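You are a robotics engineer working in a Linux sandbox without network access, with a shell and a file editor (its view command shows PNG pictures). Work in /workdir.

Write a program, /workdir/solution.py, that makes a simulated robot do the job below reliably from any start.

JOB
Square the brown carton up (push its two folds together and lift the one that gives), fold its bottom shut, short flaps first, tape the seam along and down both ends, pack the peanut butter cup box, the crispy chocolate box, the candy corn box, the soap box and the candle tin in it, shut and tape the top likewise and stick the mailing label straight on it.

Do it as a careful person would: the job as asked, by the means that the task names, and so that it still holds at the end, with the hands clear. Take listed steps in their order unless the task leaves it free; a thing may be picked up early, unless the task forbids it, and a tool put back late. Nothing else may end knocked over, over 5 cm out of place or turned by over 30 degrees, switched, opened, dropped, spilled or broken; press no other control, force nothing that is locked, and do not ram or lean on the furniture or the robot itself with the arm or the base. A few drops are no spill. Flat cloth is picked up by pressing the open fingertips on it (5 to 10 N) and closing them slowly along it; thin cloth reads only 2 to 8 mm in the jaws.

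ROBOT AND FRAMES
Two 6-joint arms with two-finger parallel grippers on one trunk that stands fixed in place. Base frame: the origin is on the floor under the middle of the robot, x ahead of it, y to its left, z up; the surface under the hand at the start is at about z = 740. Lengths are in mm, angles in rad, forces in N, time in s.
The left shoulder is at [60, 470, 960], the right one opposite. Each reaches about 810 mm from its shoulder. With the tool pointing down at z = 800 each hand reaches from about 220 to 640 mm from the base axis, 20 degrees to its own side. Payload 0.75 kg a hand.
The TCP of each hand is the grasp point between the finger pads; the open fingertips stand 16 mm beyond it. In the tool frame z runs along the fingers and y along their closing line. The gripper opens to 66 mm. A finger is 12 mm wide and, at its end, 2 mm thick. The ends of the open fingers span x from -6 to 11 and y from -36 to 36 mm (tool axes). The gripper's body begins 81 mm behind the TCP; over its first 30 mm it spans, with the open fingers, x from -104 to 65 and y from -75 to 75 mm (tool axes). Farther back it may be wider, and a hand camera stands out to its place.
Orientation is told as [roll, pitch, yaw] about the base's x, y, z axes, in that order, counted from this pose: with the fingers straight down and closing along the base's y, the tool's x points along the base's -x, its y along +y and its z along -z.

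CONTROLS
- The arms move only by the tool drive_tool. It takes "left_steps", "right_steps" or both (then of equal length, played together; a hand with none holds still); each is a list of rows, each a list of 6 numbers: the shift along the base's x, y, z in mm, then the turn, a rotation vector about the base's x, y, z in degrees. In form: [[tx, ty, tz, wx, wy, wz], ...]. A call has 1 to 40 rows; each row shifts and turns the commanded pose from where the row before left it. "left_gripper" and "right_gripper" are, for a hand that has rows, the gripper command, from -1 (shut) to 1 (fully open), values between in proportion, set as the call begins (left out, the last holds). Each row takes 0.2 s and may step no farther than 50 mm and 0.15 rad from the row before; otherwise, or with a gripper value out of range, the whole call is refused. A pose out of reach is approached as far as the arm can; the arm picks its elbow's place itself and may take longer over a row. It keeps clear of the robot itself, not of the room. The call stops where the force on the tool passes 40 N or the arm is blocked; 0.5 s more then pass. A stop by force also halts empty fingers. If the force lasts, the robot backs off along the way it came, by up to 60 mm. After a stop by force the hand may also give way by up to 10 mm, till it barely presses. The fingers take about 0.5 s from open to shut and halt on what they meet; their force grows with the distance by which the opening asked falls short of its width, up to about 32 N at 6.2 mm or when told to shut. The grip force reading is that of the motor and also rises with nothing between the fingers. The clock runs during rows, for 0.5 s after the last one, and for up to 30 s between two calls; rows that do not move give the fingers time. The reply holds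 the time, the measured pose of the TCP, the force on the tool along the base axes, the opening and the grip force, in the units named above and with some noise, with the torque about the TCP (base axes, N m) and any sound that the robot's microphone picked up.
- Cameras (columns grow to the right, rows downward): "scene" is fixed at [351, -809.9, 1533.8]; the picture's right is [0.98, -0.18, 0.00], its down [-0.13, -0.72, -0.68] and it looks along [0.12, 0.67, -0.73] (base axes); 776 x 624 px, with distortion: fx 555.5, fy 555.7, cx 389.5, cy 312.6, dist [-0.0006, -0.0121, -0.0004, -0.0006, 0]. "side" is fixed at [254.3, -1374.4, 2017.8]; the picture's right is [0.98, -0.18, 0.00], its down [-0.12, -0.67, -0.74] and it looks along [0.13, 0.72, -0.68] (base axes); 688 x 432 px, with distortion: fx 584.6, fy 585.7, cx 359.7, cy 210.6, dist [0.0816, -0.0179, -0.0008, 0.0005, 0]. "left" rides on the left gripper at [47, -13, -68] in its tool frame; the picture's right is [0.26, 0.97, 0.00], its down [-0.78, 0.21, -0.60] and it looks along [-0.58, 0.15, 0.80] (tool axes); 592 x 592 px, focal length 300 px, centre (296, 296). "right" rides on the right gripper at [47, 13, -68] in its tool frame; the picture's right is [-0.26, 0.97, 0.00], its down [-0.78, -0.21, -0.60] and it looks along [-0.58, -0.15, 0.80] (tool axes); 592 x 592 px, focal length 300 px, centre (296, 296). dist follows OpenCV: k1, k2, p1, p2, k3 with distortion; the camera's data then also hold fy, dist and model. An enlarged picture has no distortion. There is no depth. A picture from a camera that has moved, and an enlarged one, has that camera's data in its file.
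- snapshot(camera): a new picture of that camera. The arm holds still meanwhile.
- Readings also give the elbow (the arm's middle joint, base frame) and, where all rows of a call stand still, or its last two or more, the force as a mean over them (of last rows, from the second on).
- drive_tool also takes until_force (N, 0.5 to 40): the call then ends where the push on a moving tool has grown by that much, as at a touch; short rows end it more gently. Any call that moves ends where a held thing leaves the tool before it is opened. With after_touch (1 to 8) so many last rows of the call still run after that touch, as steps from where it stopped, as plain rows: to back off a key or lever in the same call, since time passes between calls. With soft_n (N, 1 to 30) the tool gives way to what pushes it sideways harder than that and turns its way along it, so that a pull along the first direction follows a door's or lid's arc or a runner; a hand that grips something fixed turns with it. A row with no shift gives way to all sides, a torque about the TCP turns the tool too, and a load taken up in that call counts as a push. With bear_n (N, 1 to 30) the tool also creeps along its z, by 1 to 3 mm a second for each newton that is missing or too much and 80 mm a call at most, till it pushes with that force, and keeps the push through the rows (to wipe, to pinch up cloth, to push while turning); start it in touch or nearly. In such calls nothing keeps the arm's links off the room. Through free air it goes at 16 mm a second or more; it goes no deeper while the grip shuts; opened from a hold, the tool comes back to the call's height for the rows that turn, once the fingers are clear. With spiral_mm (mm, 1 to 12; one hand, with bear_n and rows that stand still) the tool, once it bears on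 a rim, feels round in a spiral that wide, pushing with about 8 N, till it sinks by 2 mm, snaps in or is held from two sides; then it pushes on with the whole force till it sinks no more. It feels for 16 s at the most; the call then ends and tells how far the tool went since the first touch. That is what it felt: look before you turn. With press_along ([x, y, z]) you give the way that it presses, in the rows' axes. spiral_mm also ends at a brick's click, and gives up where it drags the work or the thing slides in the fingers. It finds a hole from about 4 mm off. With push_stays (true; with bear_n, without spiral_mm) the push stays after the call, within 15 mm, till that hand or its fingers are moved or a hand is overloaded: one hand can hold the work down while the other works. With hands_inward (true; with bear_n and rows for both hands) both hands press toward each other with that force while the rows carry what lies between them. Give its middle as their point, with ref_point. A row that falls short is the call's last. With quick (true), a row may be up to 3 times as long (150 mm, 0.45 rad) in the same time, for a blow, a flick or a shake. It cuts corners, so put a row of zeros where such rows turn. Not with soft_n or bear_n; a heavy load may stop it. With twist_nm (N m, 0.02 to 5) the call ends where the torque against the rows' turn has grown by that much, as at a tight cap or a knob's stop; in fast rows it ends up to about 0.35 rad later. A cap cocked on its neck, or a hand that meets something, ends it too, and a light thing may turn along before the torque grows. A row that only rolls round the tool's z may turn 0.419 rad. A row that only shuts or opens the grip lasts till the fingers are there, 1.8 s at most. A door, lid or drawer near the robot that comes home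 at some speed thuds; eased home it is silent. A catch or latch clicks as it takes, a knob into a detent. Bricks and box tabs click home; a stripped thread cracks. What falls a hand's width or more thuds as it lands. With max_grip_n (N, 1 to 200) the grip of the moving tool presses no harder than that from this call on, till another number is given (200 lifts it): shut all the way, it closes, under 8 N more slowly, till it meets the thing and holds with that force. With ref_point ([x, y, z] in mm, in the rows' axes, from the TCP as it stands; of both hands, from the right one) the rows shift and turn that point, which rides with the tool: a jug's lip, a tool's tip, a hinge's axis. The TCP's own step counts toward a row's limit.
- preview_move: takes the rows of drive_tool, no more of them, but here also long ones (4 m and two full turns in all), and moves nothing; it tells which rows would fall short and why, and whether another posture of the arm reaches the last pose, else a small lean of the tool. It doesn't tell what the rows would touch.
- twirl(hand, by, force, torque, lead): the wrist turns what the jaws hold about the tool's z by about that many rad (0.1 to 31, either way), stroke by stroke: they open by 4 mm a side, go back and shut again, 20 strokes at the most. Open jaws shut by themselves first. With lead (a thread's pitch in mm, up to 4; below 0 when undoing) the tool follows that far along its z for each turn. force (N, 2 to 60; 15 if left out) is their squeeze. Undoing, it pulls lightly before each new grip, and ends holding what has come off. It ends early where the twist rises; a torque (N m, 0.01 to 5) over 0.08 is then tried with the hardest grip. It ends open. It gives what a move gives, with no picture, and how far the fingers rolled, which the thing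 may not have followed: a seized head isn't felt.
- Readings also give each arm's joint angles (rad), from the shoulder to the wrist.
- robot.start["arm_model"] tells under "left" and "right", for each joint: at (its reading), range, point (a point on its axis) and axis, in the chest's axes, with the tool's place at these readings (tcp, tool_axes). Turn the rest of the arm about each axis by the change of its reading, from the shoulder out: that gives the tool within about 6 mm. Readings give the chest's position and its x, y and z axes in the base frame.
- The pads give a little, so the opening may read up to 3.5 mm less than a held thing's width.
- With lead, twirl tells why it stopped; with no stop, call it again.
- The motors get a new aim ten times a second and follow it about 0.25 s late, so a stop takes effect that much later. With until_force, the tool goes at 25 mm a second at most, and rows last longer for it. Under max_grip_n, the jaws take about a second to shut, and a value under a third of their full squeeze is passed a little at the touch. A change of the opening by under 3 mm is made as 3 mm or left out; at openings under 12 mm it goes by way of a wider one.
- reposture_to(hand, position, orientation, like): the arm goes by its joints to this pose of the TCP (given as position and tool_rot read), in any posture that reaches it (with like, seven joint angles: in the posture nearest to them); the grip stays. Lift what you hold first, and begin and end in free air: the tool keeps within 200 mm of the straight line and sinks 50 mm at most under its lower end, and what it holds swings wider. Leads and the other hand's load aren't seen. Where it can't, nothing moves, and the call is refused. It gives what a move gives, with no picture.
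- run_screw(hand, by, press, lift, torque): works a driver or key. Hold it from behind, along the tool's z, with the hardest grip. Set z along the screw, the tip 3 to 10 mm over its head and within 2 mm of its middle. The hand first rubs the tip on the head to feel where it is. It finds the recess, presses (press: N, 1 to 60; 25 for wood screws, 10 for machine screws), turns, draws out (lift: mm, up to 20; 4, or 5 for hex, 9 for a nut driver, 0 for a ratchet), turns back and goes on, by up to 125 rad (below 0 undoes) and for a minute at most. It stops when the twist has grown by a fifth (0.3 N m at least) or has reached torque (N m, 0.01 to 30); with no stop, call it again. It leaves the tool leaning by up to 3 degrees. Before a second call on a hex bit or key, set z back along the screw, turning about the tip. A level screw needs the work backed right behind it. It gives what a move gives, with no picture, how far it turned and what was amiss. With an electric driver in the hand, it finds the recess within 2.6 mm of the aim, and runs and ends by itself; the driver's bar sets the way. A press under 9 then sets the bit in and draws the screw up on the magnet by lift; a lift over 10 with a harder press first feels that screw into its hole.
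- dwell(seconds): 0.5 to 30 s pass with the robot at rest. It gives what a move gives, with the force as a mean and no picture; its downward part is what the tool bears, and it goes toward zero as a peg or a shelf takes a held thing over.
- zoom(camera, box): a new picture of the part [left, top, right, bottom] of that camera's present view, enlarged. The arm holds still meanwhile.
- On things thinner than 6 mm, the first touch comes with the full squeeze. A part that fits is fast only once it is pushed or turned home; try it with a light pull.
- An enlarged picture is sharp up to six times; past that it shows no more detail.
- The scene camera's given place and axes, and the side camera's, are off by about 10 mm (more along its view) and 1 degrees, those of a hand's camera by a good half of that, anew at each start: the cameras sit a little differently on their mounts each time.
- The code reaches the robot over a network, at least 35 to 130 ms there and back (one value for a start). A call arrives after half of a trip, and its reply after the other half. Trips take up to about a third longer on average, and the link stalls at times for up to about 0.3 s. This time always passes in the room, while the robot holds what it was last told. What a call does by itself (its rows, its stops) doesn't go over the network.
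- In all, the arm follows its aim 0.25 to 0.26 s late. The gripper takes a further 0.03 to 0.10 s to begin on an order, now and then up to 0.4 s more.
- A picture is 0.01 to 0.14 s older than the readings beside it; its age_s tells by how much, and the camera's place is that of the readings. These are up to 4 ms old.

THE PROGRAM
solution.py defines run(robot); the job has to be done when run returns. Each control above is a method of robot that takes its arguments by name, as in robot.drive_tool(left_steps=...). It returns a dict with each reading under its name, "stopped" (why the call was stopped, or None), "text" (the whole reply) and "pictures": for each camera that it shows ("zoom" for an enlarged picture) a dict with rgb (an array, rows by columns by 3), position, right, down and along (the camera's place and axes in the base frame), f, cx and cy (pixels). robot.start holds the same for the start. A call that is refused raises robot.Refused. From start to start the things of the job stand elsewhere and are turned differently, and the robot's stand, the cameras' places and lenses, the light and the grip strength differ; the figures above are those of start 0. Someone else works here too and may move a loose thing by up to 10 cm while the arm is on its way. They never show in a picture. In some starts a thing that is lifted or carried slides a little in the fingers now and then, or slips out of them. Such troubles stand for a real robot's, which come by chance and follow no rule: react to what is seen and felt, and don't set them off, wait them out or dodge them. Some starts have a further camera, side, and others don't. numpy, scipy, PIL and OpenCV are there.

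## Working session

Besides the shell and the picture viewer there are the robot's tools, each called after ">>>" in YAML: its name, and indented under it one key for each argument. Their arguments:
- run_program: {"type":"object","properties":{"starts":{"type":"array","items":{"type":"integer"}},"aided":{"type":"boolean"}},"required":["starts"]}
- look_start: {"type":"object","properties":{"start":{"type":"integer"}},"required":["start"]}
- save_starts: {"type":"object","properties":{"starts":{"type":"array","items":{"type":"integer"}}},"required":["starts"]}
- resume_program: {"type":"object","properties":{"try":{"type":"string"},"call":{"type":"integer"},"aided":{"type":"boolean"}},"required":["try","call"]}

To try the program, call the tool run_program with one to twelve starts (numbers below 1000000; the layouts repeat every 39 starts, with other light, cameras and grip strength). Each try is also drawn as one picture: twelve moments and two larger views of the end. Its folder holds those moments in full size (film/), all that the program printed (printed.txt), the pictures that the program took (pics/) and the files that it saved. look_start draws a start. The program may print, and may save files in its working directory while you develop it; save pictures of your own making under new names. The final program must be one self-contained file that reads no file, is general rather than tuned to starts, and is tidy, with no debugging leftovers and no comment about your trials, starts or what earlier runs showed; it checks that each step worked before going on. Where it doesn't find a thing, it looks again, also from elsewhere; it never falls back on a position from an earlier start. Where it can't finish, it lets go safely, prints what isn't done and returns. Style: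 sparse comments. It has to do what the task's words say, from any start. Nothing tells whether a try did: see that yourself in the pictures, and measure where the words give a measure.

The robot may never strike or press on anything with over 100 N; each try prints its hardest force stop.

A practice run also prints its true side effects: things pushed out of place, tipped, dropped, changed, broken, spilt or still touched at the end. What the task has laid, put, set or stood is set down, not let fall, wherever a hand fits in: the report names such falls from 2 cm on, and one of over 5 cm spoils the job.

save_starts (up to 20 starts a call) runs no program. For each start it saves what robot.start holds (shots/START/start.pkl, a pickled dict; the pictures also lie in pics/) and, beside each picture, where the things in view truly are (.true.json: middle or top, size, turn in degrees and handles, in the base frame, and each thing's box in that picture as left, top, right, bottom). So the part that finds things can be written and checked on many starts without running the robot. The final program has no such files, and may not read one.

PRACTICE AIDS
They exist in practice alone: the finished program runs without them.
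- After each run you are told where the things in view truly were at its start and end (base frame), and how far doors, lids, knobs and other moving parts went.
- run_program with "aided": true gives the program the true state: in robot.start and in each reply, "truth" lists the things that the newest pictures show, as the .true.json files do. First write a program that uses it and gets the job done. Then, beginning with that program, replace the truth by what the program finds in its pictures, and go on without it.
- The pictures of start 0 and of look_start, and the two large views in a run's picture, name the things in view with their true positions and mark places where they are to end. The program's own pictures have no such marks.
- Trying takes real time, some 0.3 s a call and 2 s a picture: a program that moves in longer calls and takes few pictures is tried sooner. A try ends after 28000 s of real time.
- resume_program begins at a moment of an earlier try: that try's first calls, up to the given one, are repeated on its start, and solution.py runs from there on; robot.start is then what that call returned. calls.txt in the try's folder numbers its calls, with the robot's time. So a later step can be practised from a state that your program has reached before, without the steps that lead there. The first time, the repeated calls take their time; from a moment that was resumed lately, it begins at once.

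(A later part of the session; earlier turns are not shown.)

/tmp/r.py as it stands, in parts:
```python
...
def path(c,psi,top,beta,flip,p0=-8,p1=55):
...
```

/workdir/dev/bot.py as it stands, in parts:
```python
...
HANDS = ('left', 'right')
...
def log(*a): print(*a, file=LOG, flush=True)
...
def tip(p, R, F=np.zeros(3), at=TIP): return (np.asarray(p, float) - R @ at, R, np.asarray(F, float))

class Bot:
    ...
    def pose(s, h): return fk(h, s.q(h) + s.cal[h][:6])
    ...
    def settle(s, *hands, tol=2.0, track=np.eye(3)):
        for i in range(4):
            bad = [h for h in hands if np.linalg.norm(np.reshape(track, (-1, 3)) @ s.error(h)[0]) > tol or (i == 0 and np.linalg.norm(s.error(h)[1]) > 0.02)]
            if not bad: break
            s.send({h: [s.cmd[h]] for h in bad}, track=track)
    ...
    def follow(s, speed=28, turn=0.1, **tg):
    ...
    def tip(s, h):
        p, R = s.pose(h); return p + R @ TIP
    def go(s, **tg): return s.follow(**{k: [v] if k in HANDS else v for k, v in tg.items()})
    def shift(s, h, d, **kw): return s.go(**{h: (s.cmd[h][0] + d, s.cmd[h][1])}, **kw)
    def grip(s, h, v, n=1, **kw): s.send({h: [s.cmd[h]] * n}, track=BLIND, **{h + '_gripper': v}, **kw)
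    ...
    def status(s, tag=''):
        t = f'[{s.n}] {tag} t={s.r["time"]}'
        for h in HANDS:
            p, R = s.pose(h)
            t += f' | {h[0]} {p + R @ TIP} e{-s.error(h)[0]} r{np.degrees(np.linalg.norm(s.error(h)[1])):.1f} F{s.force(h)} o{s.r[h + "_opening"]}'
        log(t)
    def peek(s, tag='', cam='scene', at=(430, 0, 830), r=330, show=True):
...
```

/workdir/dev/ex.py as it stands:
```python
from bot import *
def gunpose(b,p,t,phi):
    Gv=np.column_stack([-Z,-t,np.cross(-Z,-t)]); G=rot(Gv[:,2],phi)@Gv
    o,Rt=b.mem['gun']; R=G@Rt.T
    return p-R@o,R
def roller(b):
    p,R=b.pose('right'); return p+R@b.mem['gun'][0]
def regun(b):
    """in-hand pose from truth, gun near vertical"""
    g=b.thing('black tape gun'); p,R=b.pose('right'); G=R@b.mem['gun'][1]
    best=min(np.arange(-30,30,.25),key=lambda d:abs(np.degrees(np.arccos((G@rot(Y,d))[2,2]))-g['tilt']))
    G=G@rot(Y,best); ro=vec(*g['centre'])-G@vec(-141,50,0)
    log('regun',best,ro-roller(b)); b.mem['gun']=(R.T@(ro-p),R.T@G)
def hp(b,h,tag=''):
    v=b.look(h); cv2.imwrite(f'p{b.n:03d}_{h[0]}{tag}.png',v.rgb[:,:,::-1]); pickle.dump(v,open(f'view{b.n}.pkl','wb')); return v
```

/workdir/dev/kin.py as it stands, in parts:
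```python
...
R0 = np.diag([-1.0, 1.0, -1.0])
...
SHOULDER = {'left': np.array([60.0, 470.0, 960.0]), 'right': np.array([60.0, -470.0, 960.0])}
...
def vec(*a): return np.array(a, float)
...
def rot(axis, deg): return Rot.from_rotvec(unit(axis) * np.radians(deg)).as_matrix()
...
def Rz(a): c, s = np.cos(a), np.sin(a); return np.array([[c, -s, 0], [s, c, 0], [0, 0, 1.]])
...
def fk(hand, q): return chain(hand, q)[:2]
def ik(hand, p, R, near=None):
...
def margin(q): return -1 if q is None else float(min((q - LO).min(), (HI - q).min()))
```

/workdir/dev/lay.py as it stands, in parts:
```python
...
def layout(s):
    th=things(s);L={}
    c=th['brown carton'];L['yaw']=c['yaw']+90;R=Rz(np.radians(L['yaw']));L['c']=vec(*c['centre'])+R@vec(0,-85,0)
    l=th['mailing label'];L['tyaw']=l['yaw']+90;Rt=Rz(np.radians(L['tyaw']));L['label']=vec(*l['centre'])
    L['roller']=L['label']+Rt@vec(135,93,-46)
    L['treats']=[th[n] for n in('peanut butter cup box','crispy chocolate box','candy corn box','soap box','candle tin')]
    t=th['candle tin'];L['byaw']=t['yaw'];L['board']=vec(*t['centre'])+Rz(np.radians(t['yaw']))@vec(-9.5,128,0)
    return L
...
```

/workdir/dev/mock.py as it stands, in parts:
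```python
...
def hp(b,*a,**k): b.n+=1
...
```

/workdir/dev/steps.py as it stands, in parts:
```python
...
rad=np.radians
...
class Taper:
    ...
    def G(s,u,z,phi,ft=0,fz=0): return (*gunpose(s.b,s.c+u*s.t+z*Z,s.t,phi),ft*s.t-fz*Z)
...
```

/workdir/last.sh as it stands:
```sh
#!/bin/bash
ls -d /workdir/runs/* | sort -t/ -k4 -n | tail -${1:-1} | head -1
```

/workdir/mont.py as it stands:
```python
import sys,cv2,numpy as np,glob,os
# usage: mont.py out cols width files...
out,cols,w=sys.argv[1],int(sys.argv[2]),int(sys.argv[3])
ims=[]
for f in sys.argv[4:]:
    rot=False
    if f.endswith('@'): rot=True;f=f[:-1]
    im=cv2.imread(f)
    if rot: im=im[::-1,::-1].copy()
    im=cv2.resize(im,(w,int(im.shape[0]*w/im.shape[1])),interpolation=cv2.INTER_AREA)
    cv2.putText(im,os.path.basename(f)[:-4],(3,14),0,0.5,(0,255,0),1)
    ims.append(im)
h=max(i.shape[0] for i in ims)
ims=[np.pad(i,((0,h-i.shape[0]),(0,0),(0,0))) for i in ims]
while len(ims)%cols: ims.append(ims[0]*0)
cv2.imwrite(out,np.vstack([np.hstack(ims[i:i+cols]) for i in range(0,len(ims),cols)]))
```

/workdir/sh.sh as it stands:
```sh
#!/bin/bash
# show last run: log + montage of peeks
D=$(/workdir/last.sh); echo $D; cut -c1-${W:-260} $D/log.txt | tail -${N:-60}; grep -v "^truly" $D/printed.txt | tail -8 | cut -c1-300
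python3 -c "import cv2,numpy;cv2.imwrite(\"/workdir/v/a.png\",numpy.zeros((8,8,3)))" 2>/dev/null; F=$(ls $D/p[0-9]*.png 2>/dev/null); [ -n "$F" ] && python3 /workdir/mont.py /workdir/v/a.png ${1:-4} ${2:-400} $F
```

```bash
cd /workdir; cat > /tmp/t.py <<'EOF'
import sys,os; sys.path.insert(0,'/workdir/dev'); os.chdir('/tmp/o')
from steps import *
np.set_printoptions(precision=2)
st=pickle.load(open('/workdir/runs/031_start16/st/177','rb'))
class B: mem=st[4]
print(B.mem['qright'],B.mem['gun'])
T=Taper(B,(406,-9),64)
for u,z,phi in [(-136,870,0),(-136,941,0),(-60,941,0),(-20,941,0),(20,941,0),(60,941,0),(120,941,0),(-20,941,20),(20,941,20),(60,941,20),(120,941,20),(-20,941,45),(60,941,45),(120,941,45),(136,930,45),(136,870,45),(136,870,55),(136,870,20)]:
    p,R,_=T.G(u,z,phi); q=ik('right',p,R); q2=q+vec(0,0,0,np.pi,-2*q[4],np.pi); q2[[3,5]]=(q2[[3,5]]+np.pi)%(2*np.pi)-np.pi
    print(u,z,phi,q,q2[3:],round(np.linalg.norm(p-200*R[:,2]-SHOULDER['right'])))
EOF
python3 /tmp/t.py
```

```text
[0.76 0.33 1.12 0.29 0.87 2.66] (array([-150.66,  -32.34,  114.15]), array([[-0.77,  0.  , -0.63],
       [ 0.  ,  1.  , -0.  ],
       [ 0.63, -0.  , -0.77]]))
-136 870 0 [0.53 0.53 1.06 0.6  0.86 2.32] [-2.54 -0.86 -0.82] 551
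-136 941 0 [0.53 0.57 0.74 0.51 1.09 2.49] [-2.64 -1.09 -0.65] 584
-60 941 0 [0.67 0.38 1.05 0.44 0.92 2.57] [-2.7  -0.92 -0.57] 551
-20 941 0 [0.75 0.32 1.15 0.38 0.86 2.65] [-2.76 -0.86 -0.5 ] 538
20 941 0 [0.83 0.27 1.23 0.31 0.81 2.74] [-2.83 -0.81 -0.4 ] 527
60 941 0 [0.92 0.23 1.28 0.22 0.77 2.86] [-2.92 -0.77 -0.28] 520
120 941 0 [1.06 0.2  1.32 0.06 0.74 3.06] [-3.08 -0.74 -0.08] 514
-20 941 20 [ 0.99  0.21  1.33 -0.19  0.68  2.94] [ 2.95 -0.68 -0.2 ] 511
20 941 20 [ 1.09  0.2   1.35 -0.3   0.7   3.08] [ 2.84 -0.7  -0.06] 509
60 941 20 [ 1.18  0.2   1.34 -0.41  0.73 -3.06] [ 2.73 -0.73  0.08] 509
120 941 20 [ 1.32  0.23  1.3  -0.53  0.81 -2.89] [ 2.61 -0.81  0.25] 516
-20 941 45 [ 1.28  0.24  1.5  -1.05  0.72 -2.78] [ 2.1  -0.72  0.36] 482
60 941 45 [ 1.46  0.31  1.4  -1.08  0.89 -2.7 ] [ 2.07 -0.89  0.44] 500
120 941 45 [ 1.58  0.39  1.27 -1.07  1.01 -2.68] [ 2.07 -1.01  0.46] 521
136 930 45 [ 1.61  0.42  1.26 -1.09  1.03 -2.64] [ 2.05 -1.03  0.5 ] 523
136 870 45 [ 1.61  0.47  1.39 -1.2   0.96 -2.45] [ 1.95 -0.96  0.69] 501
136 870 55 [ 1.68  0.58  1.34 -1.32  1.08 -2.45] [ 1.82 -1.08  0.7 ] 510
136 870 20 [ 1.36  0.27  1.49 -0.71  0.65 -2.65] [ 2.43 -0.65  0.49] 483
```

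```bash
cd /workdir
cat > /tmp/t.py <<'EOF'
import sys,os; sys.path.insert(0,'/workdir/dev'); os.chdir('/tmp/o')
from steps import *
from lay import *
np.set_printoptions(precision=0)
for s in range(39):
    L=layout(s); Rt=Rz(np.radians(L['tyaw']))
    g=L['roller']+Rt@vec(-186,33,-3); R=Rt@rot(Y,-35)@R0@Rz(np.pi); q=ik('right',g,R)
    e=L['label']+Rt@vec(265-464,469,0)
    print(s,'tyaw %.0f'%L['tyaw'],'label',L['label'][:2],'edge@',e[:2],'c',L['c'][:2],'yaw %.0f'%L['yaw'],'ctab',(Rt.T@(L['c']-L['label'])+vec(464,-469,0))[:2],'board',(Rt.T@(L['board']-L['label'])+vec(464,-469,0))[:2],'q6 %.2f'%q[5])
EOF
python3 /tmp/t.py
```

```text
0 tyaw -6 label [ 465. -544.] edge@ [316. -57.] c [445. -61.] yaw -16 ctab [393.  10.] board [425. 400.] q6 -0.39
1 tyaw -1 label [ 441. -427.] edge@ [250.  45.] c [417.  20.] yaw 16 ctab [433. -22.] board [513. 407.] q6 -0.65
2 tyaw 11 label [ 490. -537.] edge@ [ 205. -115.] c [424. -82.] yaw -12 ctab [486. -10.] board [534. 416.] q6 0.08
3 tyaw 2 label [ 482. -419.] edge@ [267.  43.] c [450.  -0.] yaw -7 ctab [446. -49.] board [609. 388.] q6 -0.77
4 tyaw 0 label [ 414. -419.] edge@ [215.  50.] c [389.  40.] yaw 0 ctab [439. -10.] board [544. 320.] q6 -0.56
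5 tyaw -3 label [ 414. -385.] edge@ [240.  94.] c [395.  83.] yaw 15 ctab [421.  -3.] board [432. 381.] q6 -0.76
6 tyaw -8 label [ 503. -470.] edge@ [371.  22.] c [479. -48.] yaw -3 ctab [381. -54.] board [414. 398.] q6 -0.96
7 tyaw 4 label [ 452. -493.] edge@ [221. -39.] c [422. -36.] yaw 9 ctab [466. -11.] board [508. 406.] q6 -0.25
8 tyaw -5 label [ 418. -412.] edge@ [261.  73.] c [346.  17.] yaw -11 ctab [355. -48.] board [505. 395.] q6 -0.71
9 tyaw 17 label [ 502. -467.] edge@ [175. -77.] c [411.  14.] yaw -20 ctab [518.  18.] board [732. 341.] q6 0.00
10 tyaw 2 label [ 477. -487.] edge@ [262. -25.] c [394. -32.] yaw -5 ctab [397. -11.] board [495. 412.] q6 -0.41
11 tyaw -3 label [ 449. -497.] edge@ [275. -18.] c [488.  -8.] yaw 2 ctab [477.  21.] board [475. 413.] q6 -0.43
12 tyaw -12 label [ 399. -413.] edge@ [302.  87.] c [389.  34.] yaw 8 ctab [361. -34.] board [414. 399.] q6 -0.77
13 tyaw 8 label [ 476. -486.] edge@ [214. -49.] c [456. -56.] yaw -10 ctab [504. -40.] board [716. 373.] q6 -0.21
14 tyaw -5 label [ 462. -483.] edge@ [305.   2.] c [400. -34.] yaw 9 ctab [363. -27.] board [390. 409.] q6 -0.61
15 tyaw 8 label [ 474. -415.] edge@ [212.  22.] c [423.  21.] yaw 14 ctab [474. -31.] board [628. 395.] q6 -0.55
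16 tyaw 0 label [ 464. -469.] edge@ [265.   0.] c [439. -10.] yaw 0 ctab [439. -10.] board [512. 404.] q6 -0.52
17 tyaw 0 label [ 414. -469.] edge@ [215.   0.] c [389. -10.] yaw 0 ctab [439. -10.] board [618. 393.] q6 -0.35
18 tyaw 5 label [ 466. -459.] edge@ [227.  -9.] c [419. -10.] yaw 8 ctab [456. -18.] board [687. 306.] q6 -0.41
19 tyaw 9 label [ 454. -432.] edge@ [184.   0.] c [329.  27.] yaw -7 ctab [412.   4.] board [705. 323.] q6 -0.37
20 tyaw -5 label [ 452. -552.] edge@ [295. -67.] c [469. -71.] yaw -3 ctab [439.  12.] board [351. 439.] q6 -0.28
21 tyaw -8 label [ 407. -433.] edge@ [275.  59.] c [387.  63.] yaw 24 ctab [375.  20.] board [473. 427.] q6 -0.66
22 tyaw 1 label [ 433. -428.] edge@ [226.  37.] c [394.  32.] yaw -30 ctab [433.  -8.] board [478. 452.] q6 -0.56
23 tyaw 2 label [ 465. -461.] edge@ [250.   1.] c [462. -39.] yaw -2 ctab [476. -47.] board [526. 414.] q6 -0.49
24 tyaw 0 label [ 464. -469.] edge@ [265.   0.] c [439. -10.] yaw 0 ctab [439. -10.] board [520. 393.] q6 -0.52
25 tyaw -3 label [ 444. -474.] edge@ [270.   5.] c [412. -45.] yaw 14 ctab [409. -43.] board [524. 401.] q6 -0.51
26 tyaw -4 label [ 407. -358.] edge@ [241. 124.] c [442.  79.] yaw 5 ctab [469. -30.] board [474. 385.] q6 -0.85
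27 tyaw 8 label [ 479. -468.] edge@ [217. -31.] c [430.  14.] yaw -26 ctab [482.  15.] board [669. 389.] q6 -0.29
28 tyaw 2 label [ 435. -316.] edge@ [220. 146.] c [372. 131.] yaw -7 ctab [416. -20.] board [507. 363.] q6 -1.00
29 tyaw 0 label [ 464. -469.] edge@ [265.   0.] c [439. -10.] yaw 0 ctab [439. -10.] board [527. 349.] q6 -0.52
30 tyaw 0 label [ 464. -469.] edge@ [265.   0.] c [439. -10.] yaw 0 ctab [439. -10.] board [463. 408.] q6 -0.52
31 tyaw 2 label [ 458. -446.] edge@ [243.  16.] c [432.  28.] yaw -6 ctab [455.   6.] board [598. 368.] q6 -0.54
32 tyaw -2 label [ 424. -491.] edge@ [241. -15.] c [435. -57.] yaw -11 ctab [460. -35.] board [468. 414.] q6 -0.35
33 tyaw -11 label [ 400. -462.] edge@ [294.  36.] c [400. -12.] yaw -22 ctab [378. -27.] board [362. 437.] q6 -0.59
34 tyaw 10 label [ 448. -359.] edge@ [171.  68.] c [399.  73.] yaw 24 ctab [490. -35.] board [684. 335.] q6 -0.70
35 tyaw 0 label [ 514. -369.] edge@ [315. 100.] c [489.  90.] yaw 0 ctab [439. -10.] board [452. 407.] q6 -1.19
36 tyaw 0 label [ 414. -319.] edge@ [215. 150.] c [389. 140.] yaw 0 ctab [439. -10.] board [539. 404.] q6 -0.95
37 tyaw 0 label [ 414. -419.] edge@ [215.  50.] c [389.  40.] yaw 0 ctab [439. -10.] board [559. 394.] q6 -0.56
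38 tyaw 6 label [ 471. -473.] edge@ [224. -27.] c [413. -48.] yaw 15 ctab [451. -40.] board [620. 351.] q6 -0.32
```

```bash
cd /workdir; cat > /tmp/t.py <<'EOF'
import sys,os; sys.path.insert(0,'/workdir/dev'); os.chdir('/tmp/o')
from steps import *
from lay import *
np.set_printoptions(precision=2)
def gunmem(beta,flip=True):
    R=rot(Y,-(90-beta))@R0@(Rz(np.pi) if flip else np.eye(3)); return (R.T@vec(186,-33,3),R.T)
class B: mem={}
for beta in (41,50):
  B.mem['gun']=gunmem(beta)
  for top in (929,847):
    print('beta',beta,'top',top)
    for psi in (40,50,60,70,80,90):
        row=''
        for cx,cy in ((400,-20),(400,60),(440,-20),(440,60),(440,130),(480,0),(480,100)):
            T=Taper(B,(cx,cy),psi); z=top+12.5
            way=[(-150,z-70,-5),(-136,z+5,-5),(0,z,10),(120,z,45),(150,z-70,50),(136,z-70,15)]
            W=[np.array(a)+(np.array(b_)-a)*f for a,b_ in zip(way,way[1:]) for f in np.linspace(0,1,8)]
            reach=max(np.linalg.norm(T.G(*w)[0]-200*T.G(*w)[1][:,2]-SHOULDER['right']) for w in W)
            Q=[ik('right',*T.G(*w)[:2]) for w in W]
            if any(q is None for q in Q): row+=f'   {reach:.0f} ----    '; continue
            Q=np.array(Q); row+=f'   {reach:.0f} m{min(margin(q) for q in Q):.2f} s{np.abs(Q[:,4]).min():.1f}'
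        print(psi,row)
B.mem['gun']=gunmem(41)
for s in (16,2,35,9):
    L=layout(s); Rt=Rz(np.radians(L['tyaw']))
    for beta,dz in ((55,0),(55,100),(41,120),(41,200)):
        g=L['roller']+Rt@vec(-186,33,-3+dz); R=Rt@gunmem(beta)[1].T; print(s,beta,dz,ik('right',g,R))
T=Taper(B,(420,0),60); print(ik('right',*T.G(-170,880,0)[:2]),ik('right',*T.G(150,880,50)[:2]))
EOF
python3 /tmp/t.py
```

```text
beta 41 top 929
40    681 ----       760 ----       682 ----       760 ----       829 ----       705 ----       802 ----    
50    621 ----       699 ----       620 ----       698 ----       766 ----       641 ----       738 ----    
60    600 m0.45 s0.9   636 ----       630 ----       665 ----       701 ----       669 ----       714 ----    
70    635 ----       672 ----       666 ----       701 ----       738 ----       705 ----       751 ----    
80    670 ----       708 ----       701 ----       738 ----       775 ----       741 ----       788 ----    
90    704 ----       744 ----       735 ----       773 ----       812 ----       775 ----       824 ----    
beta 41 top 847
40    668 ----       747 ----       669 ----       748 ----       818 ----       692 ----       791 ----    
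50    606 ----       685 ----       605 m0.03 s0.8   684 ----       754 ----       626 ----       725 ----    
60    560 m0.45 s0.7   619 ----       593 m0.45 s0.7   630 ----       686 ----       634 ----       681 ----    
70    598 m0.41 s0.5   637 ----       631 ----       668 ----       706 ----       672 ----       720 ----    
80    635 ----       675 ----       668 ----       706 ----       745 ----       710 ----       759 ----    
90    670 ----       712 ----       703 ----       743 ----       783 ----       745 ----       796 ----    
beta 50 top 929
40    652 ----       730 ----       652 ----       731 ----       799 ----       675 ----       772 ----    
50    591 m0.31 s0.7   668 ----       589 m0.32 s0.8   667 ----       736 ----       610 ----       708 ----    
60    571 m0.63 s0.7   607 ----       602 m0.38 s0.6   636 ----       672 ----       642 ----       686 ----    
70    609 ----       645 ----       640 ----       674 ----       711 ----       680 ----       725 ----    
80    646 ----       683 ----       678 ----       713 ----       750 ----       718 ----       764 ----    
90    682 ----       721 ----       714 ----       751 ----       789 ----       755 ----       803 ----    
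beta 50 top 847
40    639 ----       719 ----       640 ----       719 ----       789 ----       663 ----       762 ----    
50    577 m0.26 s0.5   656 ----       575 m0.26 s0.5   655 ----       725 ----       597 m0.12 s0.6   696 ----    
60    533 m0.52 s0.5   590 m0.17 s0.6   566 m0.53 s0.4   602 m0.19 s0.6   657 ----       608 ----       654 ----    
70    573 m0.50 s0.3   611 ----       607 ----       643 ----       680 ----       649 ----       695 ----    
80    613 ----       652 ----       646 ----       683 ----       721 ----       688 ----       736 ----    
90    651 ----       691 ----       684 ----       723 ----       762 ----       727 ----       776 ----    
16 55 0 [ 0.49  0.38  2.41 -2.18  0.34 -0.52]
16 55 100 [ 0.49  0.03  2.38 -1.    0.33 -1.76]
16 41 120 [ 0.56 -0.01  2.5  -1.83  0.43 -0.9 ]
16 41 200 [ 0.56 -0.24  2.38 -1.1   0.47 -1.7 ]
2 55 0 [0.1  0.34 2.5  2.98 0.32 0.08]
2 55 100 [ 0.1  -0.04  2.47  0.45  0.12  2.62]
2 41 120 [ 0.09 -0.1   2.6   2.79  0.23  0.28]
2 41 200 [ 0.09 -0.35  2.48  0.47  0.18  2.61]
35 55 0 [ 0.67  0.53  2.03 -1.39  0.37 -1.19]
35 55 100 [ 0.67  0.28  2.01 -0.83  0.5  -1.81]
35 41 120 [ 0.73  0.24  2.13 -1.45  0.53 -1.17]
35 41 200 [ 0.73  0.07  2.03 -1.06  0.62 -1.64]
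9 55 0 [0.3  0.36 2.46 3.14 0.28 0.  ]
9 55 100 [ 0.3  -0.    2.42  0.01  0.11  3.13]
9 41 120 [ 0.3  -0.06  2.56  3.14  0.21  0.  ]
9 41 200 [ 0.3  -0.3   2.44  0.01  0.15  3.13]
[ 0.5   0.74  0.57  0.37  1.22 -0.57] [ 1.64  0.78  0.82 -1.06  1.33  0.4 ]
```

```bash
cd /workdir; cat > /tmp/t.py <<'EOF'
import sys,os; sys.path.insert(0,'/workdir/dev'); os.chdir('/tmp/o')
from steps import *
from lay import *
np.set_printoptions(precision=2)
def gunmem(beta,flip=True):
    R=rot(Y,-(90-beta))@R0@(Rz(np.pi) if flip else np.eye(3)); return (R.T@vec(186,-33,3),R.T)
class B: mem={}
for beta in (41,50,60,70,80,90):
  B.mem['gun']=gunmem(beta)
  for top in (929,847):
    row=''
    for D in (560,590,620,650,680):
        best=[]
        for dpsi in range(-10,40,2):
            az=55; cx,cy=60+D*np.cos(rad(az)),-470+D*np.sin(rad(az))
            T=Taper(B,(cx,cy),az+dpsi); z=top+12.5
            way=[(-150,z-70,0),(-136,z-30,5),(-136,z+5,20),(0,z,25),(120,z,45),(150,z-70,48),(136,z-70,15)]
            W=[np.array(a)+(np.array(b_)-a)*f for a,b_ in zip(way,way[1:]) for f in np.linspace(0,1,8)]
            P=[T.G(*w)[:2] for w in W]
            best.append((max(np.linalg.norm(p-200*R[:,2]-SHOULDER['right']) for p,R in P),dpsi,P))
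        reach,dpsi,P=min(best,key=lambda x:x[0])
        Q=[ik('right',*p) for p in P]
        if any(q is None for q in Q): row+=f' | D{D} {reach:.0f} d{dpsi:2} ----      '; continue
        Q=np.array(Q); row+=f' | D{D} {reach:.0f} d{dpsi:2} m{min(margin(q) for q in Q):.2f} s{np.abs(Q[:,4]).min():.1f}'
    print(beta,top,row)
EOF
python3 /tmp/t.py
```

```text
41 929  | D560 560 d 8 m0.59 s0.9 | D590 584 d 8 m0.49 s0.9 | D620 609 d 6 ----       | D650 632 d 6 ----       | D680 655 d 6 ----      
41 847  | D560 528 d 8 m0.51 s0.7 | D590 553 d 8 m0.42 s0.7 | D620 580 d 8 m0.32 s0.7 | D650 607 d 8 ----       | D680 633 d 6 ----      
50 929  | D560 532 d 8 m0.69 s0.6 | D590 555 d 6 m0.55 s0.7 | D620 578 d 6 m0.44 s0.7 | D650 601 d 6 m0.29 s0.8 | D680 627 d 6 ----      
50 847  | D560 502 d 8 m0.58 s0.4 | D590 529 d 8 m0.51 s0.4 | D620 555 d 8 m0.42 s0.5 | D650 580 d 6 m0.25 s0.6 | D680 604 d 6 m0.03 s0.6
60 929  | D560 500 d 6 m0.72 s0.4 | D590 523 d 6 m0.64 s0.4 | D620 548 d 6 m0.55 s0.5 | D650 574 d 6 m0.45 s0.5 | D680 600 d 6 m0.31 s0.6
60 847  | D560 479 d 8 m0.63 s0.1 | D590 503 d 6 m0.52 s0.2 | D620 527 d 6 m0.45 s0.2 | D650 551 d 6 m0.36 s0.3 | D680 578 d 6 m0.24 s0.4
70 929  | D560 474 d 6 m0.77 s0.1 | D590 499 d 6 m0.70 s0.1 | D620 525 d 6 m0.62 s0.2 | D650 550 d 4 m0.48 s0.2 | D680 575 d 4 m0.37 s0.3
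70 847  | D560 454 d 6 m-0.02 s0.2 | D590 478 d 6 m-0.06 s0.1 | D620 505 d 6 m0.10 s0.1 | D650 532 d 6 m0.41 s0.0 | D680 559 d 6 m0.32 s0.1
80 929  | D560 452 d 4 m0.01 s0.2 | D590 476 d 4 m0.01 s0.1 | D620 500 d 4 m-0.08 s0.1 | D650 526 d 4 m0.18 s0.0 | D680 552 d 4 m0.43 s0.0
80 847  | D560 439 d 6 m-0.03 s0.4 | D590 465 d 6 m-0.04 s0.4 | D620 492 d 4 m-0.07 s0.3 | D650 517 d 4 m-0.04 s0.3 | D680 543 d 4 m-0.07 s0.2
90 929  | D560 435 d 4 m-0.03 s0.4 | D590 462 d 4 m-0.04 s0.4 | D620 488 d 4 m-0.06 s0.4 | D650 515 d 4 m-0.07 s0.3 | D680 542 d 4 m-0.08 s0.3
90 847  | D560 428 d 4 m-0.05 s0.7 | D590 452 d 4 m-0.06 s0.6 | D620 479 d 4 m-0.08 s0.6 | D650 506 d 4 m-0.07 s0.5 | D680 534 d 4 m-0.08 s0.5
```

```bash
cd /workdir; cat >> dev/bot.py <<'EOF'
def joints(s, **tg):
    kw = {k: tg.pop(k) for k in list(tg) if k not in HANDS}
    last = {h: ik(h, *s.cmd[h][:2], s.q(h)) for h in tg}; P = {h: [] for h in tg}
    for i in range(len(next(iter(tg.values())))):
        n = int(max(np.abs(tg[h][i] - last[h]).max() for h in tg) / 0.08) + 1
        for h in tg:
            P[h] += [fk(h, last[h] + (tg[h][i] - last[h]) * t) for t in np.arange(1, n + 1) / n]; last[h] = tg[h][i]
    return s.follow(**P, **{'speed': 40, 'turn': 0.13, **kw})
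Bot.joints = joints
EOF
cat > solution.py <<'EOF'
import sys; sys.path.insert(0,'/workdir/dev')
from steps import *
def run(robot):
    b=Bot(robot,'029_start16',146); b.watch=['black tape gun','C']
    T=Taper(b,(406,-9),64); G,st,n,t,c=T.G,T.st,T.n,T.t,T.c
    ro=vec(599,-376,775)
    Rg=rot(Y,-38)@R0@Rz(np.pi)
    g=ro+vec(-184,33,-9)
    log(b.q('right').round(2).tolist())
    b.go(right=(vec(400,-343,920),R0))
    b.joints(right=[ik('right',g+Z*110,Rg)]); b.status('flipped'); log(b.q('right').round(2).tolist())
    b.go(right=(g+Z*45,Rg),speed=10); b.settle('right'); b.status('pre'); hp(b,'right')
    b.go(right=(g,Rg),speed=8); b.settle('right'); b.status('down');  log(b.q('right').round(2).tolist())
    b.grip('right',-1,5); b.status('grip'); hp(b,'right'); b.peek('grip',at=(420,-340,820),r=200)
    p,R=b.pose('right'); b.mem['gun']=(R.T@(ro-p),R.T); b.mem['loadright']=(4.1,R.T@vec(60,15,0))
    b.shift('right',vec(0,0,140),speed=10); b.status('lift'); hp(b,'right'); b.peek('lift',at=(450,-340,900),r=200)
    q=ik('right',*G(-200,890,5)[:2])
    b.joints(right=[q],turn=.07); b.settle('right'); st('vert',r=280); log(b.q('right').round(2).tolist(),q.round(2).tolist()); hp(b,'right')
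    regun(b); b.mem['pointright']=b.mem['gun'][0]; log(b.mem['gun'][1].round(3).tolist(),b.mem['gun'][0])
    b.go(right=G(-155,870,2),speed=8); b.settle('right'); st('near',r=200); hp(b,'left')
EOF
python3 dev/mock.py -v 2>&1 | tail -22
```

```text
  call 147  right step 0.69 margin 0.64 q [0.37, 0.12, 1.9, -0.04, 1.13, 0.38]
  call 148  right step 0.08 margin 0.71 q [0.51, 0.0, 2.4, -1.19, 0.33, -1.58]
  call 149  right step 0.16 margin 0.67 q [0.51, 0.26, 2.44, -2.0, 0.34, -0.72]
  call 151  right step 0.08 margin 0.67 q [0.52, 0.42, 2.41, -2.37, 0.43, -0.33]
  call 152  right step 0.03 margin 0.67 q [0.51, 0.39, 2.44, -2.38, 0.43, -0.33]
  call 155  right step 0.14 margin 0.67 q [0.51, -0.09, 2.35, -0.95, 0.39, -1.85]
  call 158  right step 0.06 margin 0.65 q [0.47, 0.57, 0.96, 0.61, 0.87, -0.89]
  call 161  right step 0.05 margin 0.65 q [0.53, 0.49, 1.12, 0.61, 0.8, -0.88]
mock ok 30
```

>>> resume_program:
  try: "029_start16"
  call: 146
  aided: true

```text
start 16: the program ran to its end; ended at 390 s after 25 calls; force stops 0; side effects: parcel gun is still touched; parcel back bottom is still touched; parcel front bottom is still touched; picture: runs/032_start16/film.png
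truly, at the start (base frame, mm): brown carton middle [439.0, 75.0, 742.0], turned -90.0 degrees; peanut butter cup box middle [611.0, 437.0, 760.0], turned -6.0 degrees; brown carton inside top [394.0, 75.0, 828.0], turned -90.0 degrees; crispy chocolate box middle [601.0, 345.0, 759.0], turned -4.0 degrees; candy corn box middle [477.0, 452.0, 761.0], turned -9.0 degrees; soap box middle [472.0, 359.0, 761.0], turned -6.0 degrees; candle tin middle [384.0, 408.0, 764.0], turned -96.0 degrees; mailing label middle [464.0, -469.0, 821.0], turned -90.0 degrees; brown carton back bottom flap middle [345.0, -95.0, 752.0], turned to 0.0 degrees (shut 90.0, open 0.0); brown carton front bottom flap middle [345.0, 75.0, 742.0], turned to 0.0 degrees (shut 90.0, open 0.0); brown carton left bottom flap middle [349.0, 110.0, 749.0], turned to 0.0 degrees (shut 90.0, open 0.0); brown carton back wall middle [439.0, -95.0, 752.0], turned to 178.0 degrees (shut 90.0, open 0.0); brown carton right bottom flap middle [349.0, -130.0, 745.0], turned to -0.0 degrees (shut 90.0, open 0.0); brown carton left wall middle [439.0, 110.0, 749.0], turned to 2.0 degrees (shut 90.0, open 0.0); brown carton right wall middle [439.0, -130.0, 745.0], turned to 2.0 degrees (shut 90.0, open 0.0); brown carton back top flap middle [533.0, -95.0, 752.0], turned to 0.0 degrees (shut 90.0, open 0.0)
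truly, at the end (base frame, mm): brown carton middle [368.0, -87.0, 876.0], turned -26.0 degrees; peanut butter cup box middle [611.0, 437.0, 760.0], turned -6.0 degrees; brown carton inside top [406.0, -9.0, 921.0], turned -26.0 degrees; crispy chocolate box middle [601.0, 345.0, 759.0], turned -4.0 degrees; candy corn box middle [477.0, 452.0, 761.0], turned -9.0 degrees; soap box middle [472.0, 359.0, 761.0], turned -6.0 degrees; candle tin middle [384.0, 408.0, 764.0], turned -96.0 degrees; mailing label middle [464.0, -469.0, 821.0], turned -90.0 degrees; brown carton left bottom flap middle [336.0, 23.0, 915.0], turned to 100.3 degrees (shut 90.0, open 0.0); black tape gun middle [585.0, -97.0, 1013.0], turned -30.0 degrees; brown carton front bottom flap middle [387.0, -48.0, 927.0], turned to 90.1 degrees (shut 90.0, open 0.0); brown carton left wall middle [299.0, 43.0, 876.0], turned to 87.7 degrees (shut 90.0, open 0.0); brown carton back bottom flap middle [430.0, 28.0, 927.0], turned to 90.5 degrees (shut 90.0, open 0.0); brown carton back wall middle [449.0, 67.0, 876.0], turned to 92.3 degrees (shut 90.0, open 0.0); brown carton right bottom flap middle [481.0, -43.0, 916.0], turned to 99.9 degrees (shut 90.0, open 0.0); brown carton left top flap middle [299.0, 43.0, 786.0], turned to -0.0 degrees (shut 90.0, open 0.0)
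truly, parts that move: brown carton back bottom flap turns from 90 (shut) to 0 (open) degrees: 0 at the start, 0 to 90.5 on the way, 90.5 at the end; brown carton front bottom flap turns from 90 (shut) to 0 (open) degrees: 0 at the start, 0 to 90.1 on the way, 90.1 at the end; brown carton left bottom flap turns from 90 (shut) to 0 (open) degrees: 0 at the start, 0 to 100.4 on the way, 100.3 at the end; brown carton back wall turns from 90 (shut) to 0 (open) degrees: 178 at the start, 92.3 to 178 on the way, 92.3 at the end; brown carton right bottom flap turns from 90 (shut) to 0 (open) degrees: -0 at the start, -0 to 100 on the way, 99.9 at the end; brown carton left wall turns from 90 (shut) to 0 (open) degrees: 2 at the start, 2 to 87.7 on the way, 87.7 at the end; brown carton right wall turns from 90 (shut) to 0 (open) degrees: 2 at the start, 2 to 87.7 on the way, 87.7 at the end; brown carton back top flap turns from 90 (shut) to 0 (open) degrees: 0 at the start, 0 to 2 on the way, 2 at the end
```

```bash
cd /workdir; ./sh.sh 4 420
```

```text
/workdir/runs/032_start16
[146] resumed t=352.4 | l [350.4  19.3 932.4] e[-1.7  2.   3.4] r0.9 F[ 1.8 -1.  10.4] o65.2 | r [ 388.4 -341.7  807.4] e[ 1.5  1.3 -0.2] r0.3 F[-2.6 -1.1  0.9] o66.0
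[0.54, 0.13, 2.46, -1.36, 0.27, 1.8]
[148] flipped t=362.7 | l [350.1  19.5 931.3] e[-1.9  2.2  2.3] r1.0 F[ 0.8 -1.1 12.4] o65.2 | r [ 429.8 -342.1  867.4] e[1.8 0.9 1.6] r1.8 F[ 3.6  1.6 -1.2] o66.0
[0.51, 0.02, 2.37, -1.06, 0.35, -1.71]
[150] pre t=365.6 | l [350.4  19.6 931.4] e[-1.6  2.3  2.4] r0.9 F[ 0.3 -1.3 10.9] o65.2 | r [ 428.  -344.   799.9] e[ 0. -1. -1.] r0.7 F[0.4 0.6 0.5] o66.0
[152] down t=367.6 | l [350.4  19.6 931.4] e[-1.6  2.3  2.4] r0.9 F[ 0.8 -1.4 11.2] o65.2 | r [ 427.  -343.7  757. ] e[-1.  -0.7  1.1] r0.4 F[-1.6 -1.2  2.6] o66.0
[0.52, 0.41, 2.43, -2.35, 0.43, -0.34]
[153] grip t=369.3 | l [350.4  19.6 931.4] e[-1.6  2.3  2.4] r0.9 F[-0.1 -0.8 12.4] o65.2 | r [ 428.1 -342.9  756.3] e[0.1 0.1 0.5] r0.6 F[-3.1 -0.6  2.7] o21.8
      C [368.0, -87.0, 876.0] y-26.0 t90, back B=90, back wall=92, black tape gun [459.0, -328.0, 775.0] y1.0 t0, front B=90, left B=100, left wall=88
[156] lift t=373.1 | l [350.2  20.1 930.6] e[-1.9  2.8  1.6] r0.8 F[ 0.  -0.5 12.5] o65.2 | r [ 431.4 -343.4  896.4] e[ 3.4 -0.4  0.5] r1.4 F[ 0.8  0.  -7.4] o22.0
      C [368.0, -87.0, 876.0] y-26.0 t90, back B=90, back wall=92, black tape gun [464.0, -328.0, 908.0] y1.0 t11, front B=90, left B=100, left T=-0, left wall=88, right B=100
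[162] vert t=384.2 | l [350.2  20.1 930.6] e[-1.9  2.8  1.6] r0.8 F[-0.6 -0.2 12.3] o65.5 | r [ 610.4  -87.7 1061.9] e[ 0.2  0.2 -1.3] r0.6 F[ 3.6  3.  -5.7] o21.8
   roller t,n,z [-198.6   -0.1  888.9] phi 4.5 via truth [-199.2    4.6  883.5] Ft -1.9 ([368.0, -87.0, 876.0], -26.0, 90) [90, 90]
[0.48, 0.63, 0.84, 0.52, 0.94, -0.83] [0.47, 0.62, 0.85, 0.56, 0.93, -0.86]
regun 11.25 [14.6 28.7 -2.8]
[[0.652, 0.01, 0.758], [0.008, -1.0, 0.006], [0.758, 0.002, -0.652]] [132.1  34.4 133.7]
[169] near t=389.8 | l [350.2  20.1 930.6] e[-1.9  2.8  1.6] r0.8 F[ 0.2 -0.7 10.7] o65.5 | r [ 577.5  -69.3 1044.9] e[-1.5  0.7  1. ] r0.2 F[-3.1 -1.7 -7.2] o21.8
   roller t,n,z [-153.3   -0.   871. ] phi 1.9 via truth [-154.1   -1.   870.5] Ft 2.0 ([368.0, -87.0, 876.0], -26.0, 90) [90, 90]
```

View /workdir/v/a.png

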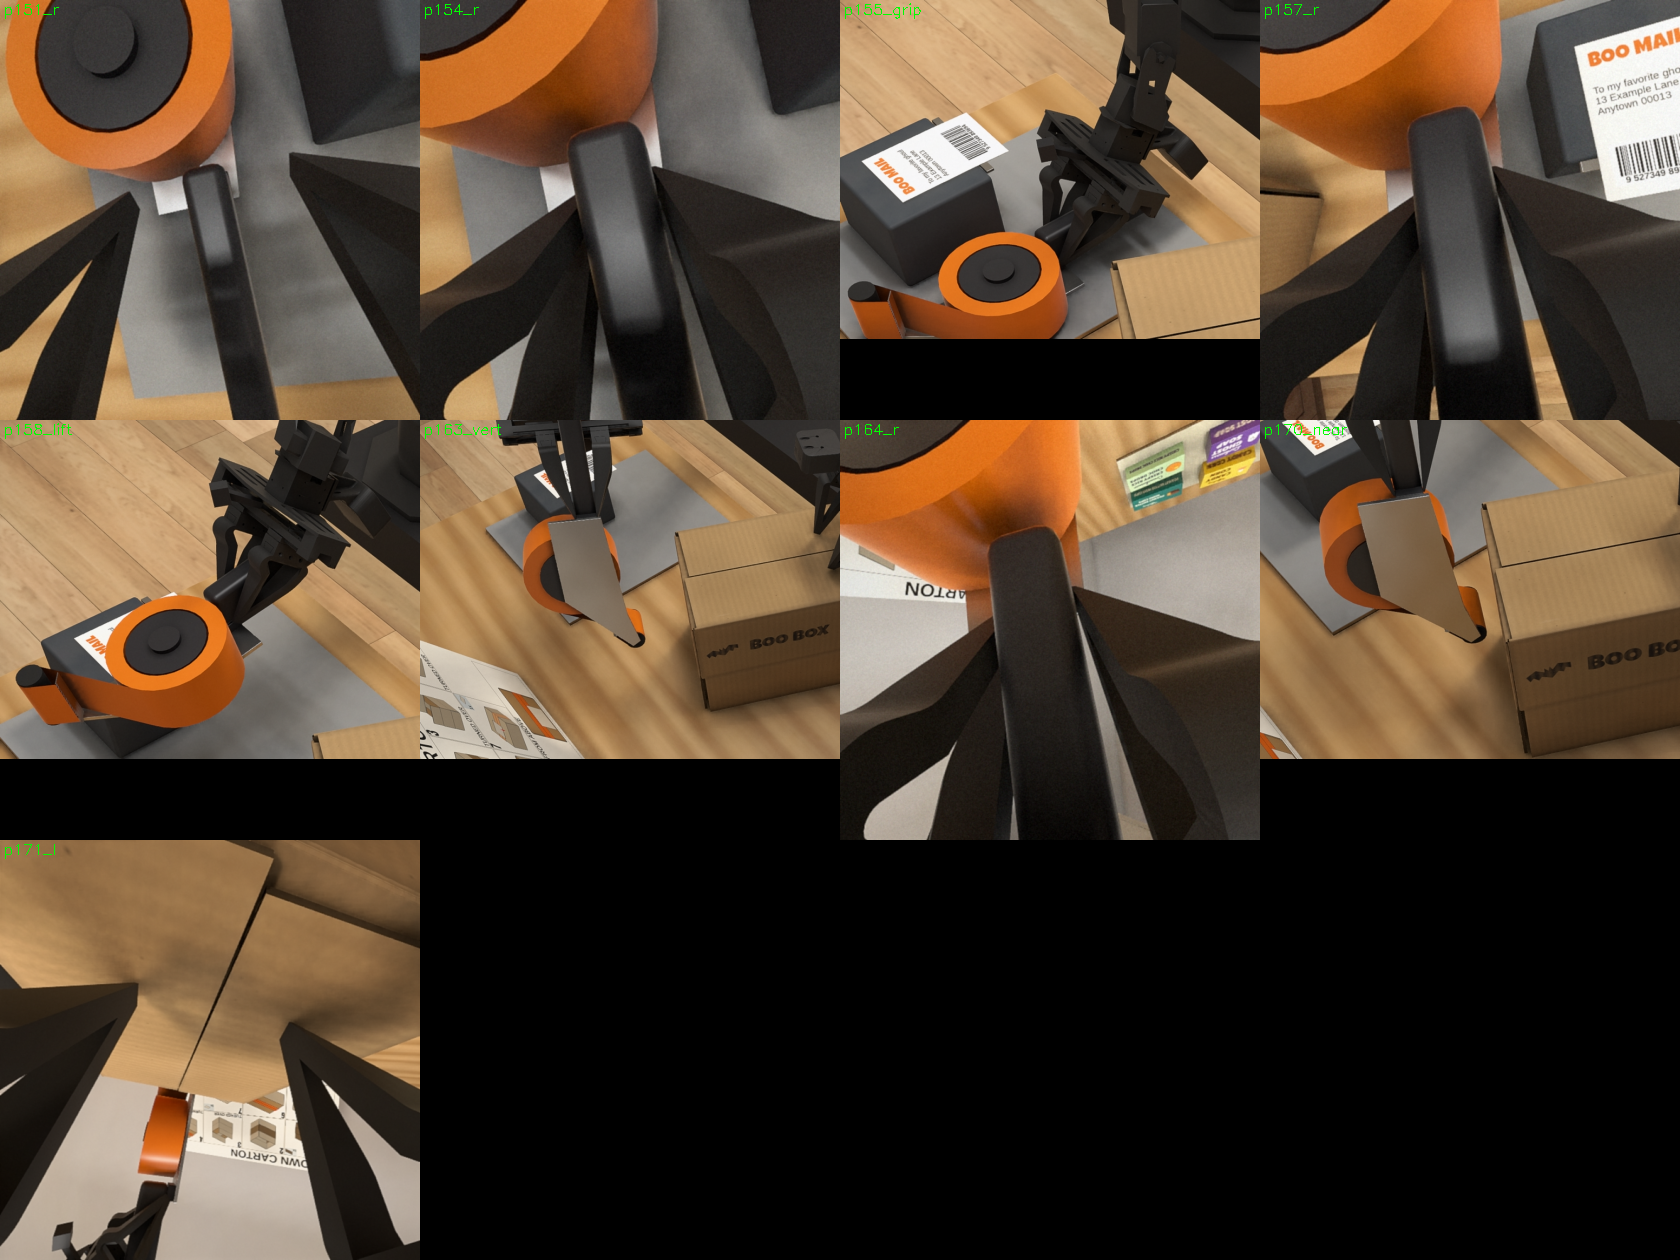

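```bash
cd /workdir; cat >> dev/steps.py <<'EOF'
    def roll(s,*way,speed=5,**kw):
        b=s.b; W=[vec(*b.mem.get('way',way[0]))]+[vec(*w) for w in way]; P=[]
        for a,c in zip(W,W[1:]):
            k=int(max(np.linalg.norm((c-a)[:2])/speed,abs(c[2]-a[2])/1.5,np.abs((c-a)[3:]).max()/1))+1
            P+=[s.G(*(a+(c-a)*f)) for f in np.arange(1,k+1)/k]
        b.mem['way']=way[-1]
        return b.follow(right=P,**{'track':[s.n],**kw})
EOF
cat > solution.py <<'EOF'
import sys; sys.path.insert(0,'/workdir/dev')
from steps import *
def run(robot):
    b=Bot(robot,'032_start16',169); b.watch=['black tape gun','C']
    T=Taper(b,(406,-9),64); G,st,n,t,c,roll=T.G,T.st,T.n,T.t,T.c,T.roll
    b.mem['way']=(-155,870,2,0,0)
    roll((-136,866,2,2,0),track=[n,Z]); st('press',cam='side')
    roll((-136,925,5,2,0),track=[n,Z]); st('up',cam='side')
    roll((-133,946,10,1,0),(-112,946,14,2,0),(-105,941.5,15,2.5,2),(-80,941.5,18,2.5,4),(-20,941.5,25,2.5,4)); st('top',r=200,cam='side'); hp(b,'left')
    RL=aim(-n*np.sin(.7)-Z*np.cos(.7),y=-t)
    b.go(left=(b.cmd['left'][0]+Z*30+t*30,b.cmd['left'][1]))
    b.go(left=tip(c+68*n+60*t+960*Z,RL)); b.go(left=tip(c+68*n+945*Z,RL)); b.settle('left')
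    b.go(left=tip(c+68*n+929*Z,RL,-5*Z),speed=6,track=[n,t]); st('held',r=200)
    roll((100,941.5,45,2.5,4)); st('top2',r=200)
    roll((123,941.5,45,2.5,2),(137,937,45,1,1)); st('corner',r=200)
    roll((137,915,45,-2,1),(136,866,46,-2,1)); st('down',r=200); b.peek('down',at=roller(b),r=150,cam='side')
EOF
python3 dev/mock.py -v 2>&1 | tail -22
```

```text
  call 170  right step 0.05 margin 0.53 q [0.62, 0.6, 0.82, 0.39, 1.07, -0.57]
  call 172  right step 0.15 margin 0.62 q [0.64, 0.54, 0.8, 0.32, 1.14, -0.55]
  call 174  right step 0.04 margin 0.68 q [1.13, 0.23, 1.28, -0.36, 0.9, -0.01]
  call 177  left step 0.03 margin 0.85 q [1.16, 0.27, 1.58, -0.41, 0.92, 0.9]
  call 178  left step 0.22 margin 0.78 q [0.61, 0.44, 1.41, 0.75, 1.26, -1.64]
  call 179  left step 0.13 margin 0.56 q [0.59, 0.66, 1.08, 0.72, 1.36, -1.57]
  call 180  left step 0.03 margin 0.55 q [0.59, 0.68, 1.13, 0.67, 1.31, -1.61]
  call 182  right step 0.05 margin 0.76 q [1.61, 0.47, 1.14, -0.94, 1.19, 0.42]
  call 184  right step 0.08 margin 0.65 q [1.64, 0.57, 0.96, -1.04, 1.28, 0.37]
  call 186  right step 0.05 margin 0.63 q [1.61, 0.59, 1.2, -1.19, 1.17, 0.55]
mock ok 32
```

>>> resume_program:
  try: "032_start16"
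  call: 169
  aided: true

```text
start 16: the program ran to its end; ended at 424 s after 21 calls; force stops 0; side effects: parcel gun is still touched; parcel back bottom is still touched; picture: runs/033_start16/film.png
truly, at the start (base frame, mm): brown carton middle [439.0, 75.0, 742.0], turned -90.0 degrees; peanut butter cup box middle [611.0, 437.0, 760.0], turned -6.0 degrees; brown carton inside top [394.0, 75.0, 828.0], turned -90.0 degrees; crispy chocolate box middle [601.0, 345.0, 759.0], turned -4.0 degrees; candy corn box middle [477.0, 452.0, 761.0], turned -9.0 degrees; soap box middle [472.0, 359.0, 761.0], turned -6.0 degrees; candle tin middle [384.0, 408.0, 764.0], turned -96.0 degrees; mailing label middle [464.0, -469.0, 821.0], turned -90.0 degrees; brown carton back bottom flap middle [345.0, -95.0, 752.0], turned to 0.0 degrees (shut 90.0, open 0.0); brown carton front bottom flap middle [345.0, 75.0, 742.0], turned to 0.0 degrees (shut 90.0, open 0.0); brown carton left bottom flap middle [349.0, 110.0, 749.0], turned to 0.0 degrees (shut 90.0, open 0.0); brown carton back wall middle [439.0, -95.0, 752.0], turned to 178.0 degrees (shut 90.0, open 0.0); brown carton right bottom flap middle [349.0, -130.0, 745.0], turned to -0.0 degrees (shut 90.0, open 0.0); brown carton left wall middle [439.0, 110.0, 749.0], turned to 2.0 degrees (shut 90.0, open 0.0); brown carton right wall middle [439.0, -130.0, 745.0], turned to 2.0 degrees (shut 90.0, open 0.0); brown carton back top flap middle [533.0, -95.0, 752.0], turned to 0.0 degrees (shut 90.0, open 0.0)
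truly, at the end (base frame, mm): brown carton middle [362.0, -87.0, 876.0], turned -26.0 degrees; peanut butter cup box middle [611.0, 437.0, 760.0], turned -6.0 degrees; brown carton inside top [400.0, -9.0, 921.0], turned -26.0 degrees; crispy chocolate box middle [601.0, 345.0, 759.0], turned -4.0 degrees; candy corn box middle [477.0, 452.0, 761.0], turned -9.0 degrees; soap box middle [472.0, 359.0, 761.0], turned -6.0 degrees; candle tin middle [384.0, 408.0, 764.0], turned -96.0 degrees; mailing label middle [464.0, -469.0, 821.0], turned -90.0 degrees; brown carton back bottom flap middle [425.0, 27.0, 927.0], turned to 90.5 degrees (shut 90.0, open 0.0); brown carton back wall middle [444.0, 66.0, 876.0], turned to 92.3 degrees (shut 90.0, open 0.0); black tape gun middle [251.0, 75.0, 1045.0], turned -25.0 degrees; brown carton right bottom flap middle [475.0, -44.0, 916.0], turned to 99.9 degrees (shut 90.0, open 0.0); brown carton left bottom flap middle [331.0, 23.0, 915.0], turned to 100.3 degrees (shut 90.0, open 0.0); brown carton front bottom flap middle [381.0, -48.0, 927.0], turned to 90.4 degrees (shut 90.0, open 0.0); brown carton left wall middle [294.0, 43.0, 876.0], turned to 87.7 degrees (shut 90.0, open 0.0); brown carton right wall middle [512.0, -64.0, 876.0], turned to 87.7 degrees (shut 90.0, open 0.0)
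truly, parts that move: brown carton back bottom flap turns from 90 (shut) to 0 (open) degrees: 0 at the start, 0 to 90.5 on the way, 90.5 at the end; brown carton front bottom flap turns from 90 (shut) to 0 (open) degrees: 0 at the start, 0 to 90.5 on the way, 90.4 at the end; brown carton left bottom flap turns from 90 (shut) to 0 (open) degrees: 0 at the start, 0 to 100.4 on the way, 100.3 at the end; brown carton back wall turns from 90 (shut) to 0 (open) degrees: 178 at the start, 92.3 to 178 on the way, 92.3 at the end; brown carton right bottom flap turns from 90 (shut) to 0 (open) degrees: -0 at the start, -0 to 100 on the way, 99.9 at the end; brown carton left wall turns from 90 (shut) to 0 (open) degrees: 2 at the start, 2 to 87.7 on the way, 87.7 at the end; brown carton right wall turns from 90 (shut) to 0 (open) degrees: 2 at the start, 2 to 87.7 on the way, 87.7 at the end; brown carton back top flap turns from 90 (shut) to 0 (open) degrees: 0 at the start, 0 to 0.8 on the way, 0.8 at the end
```

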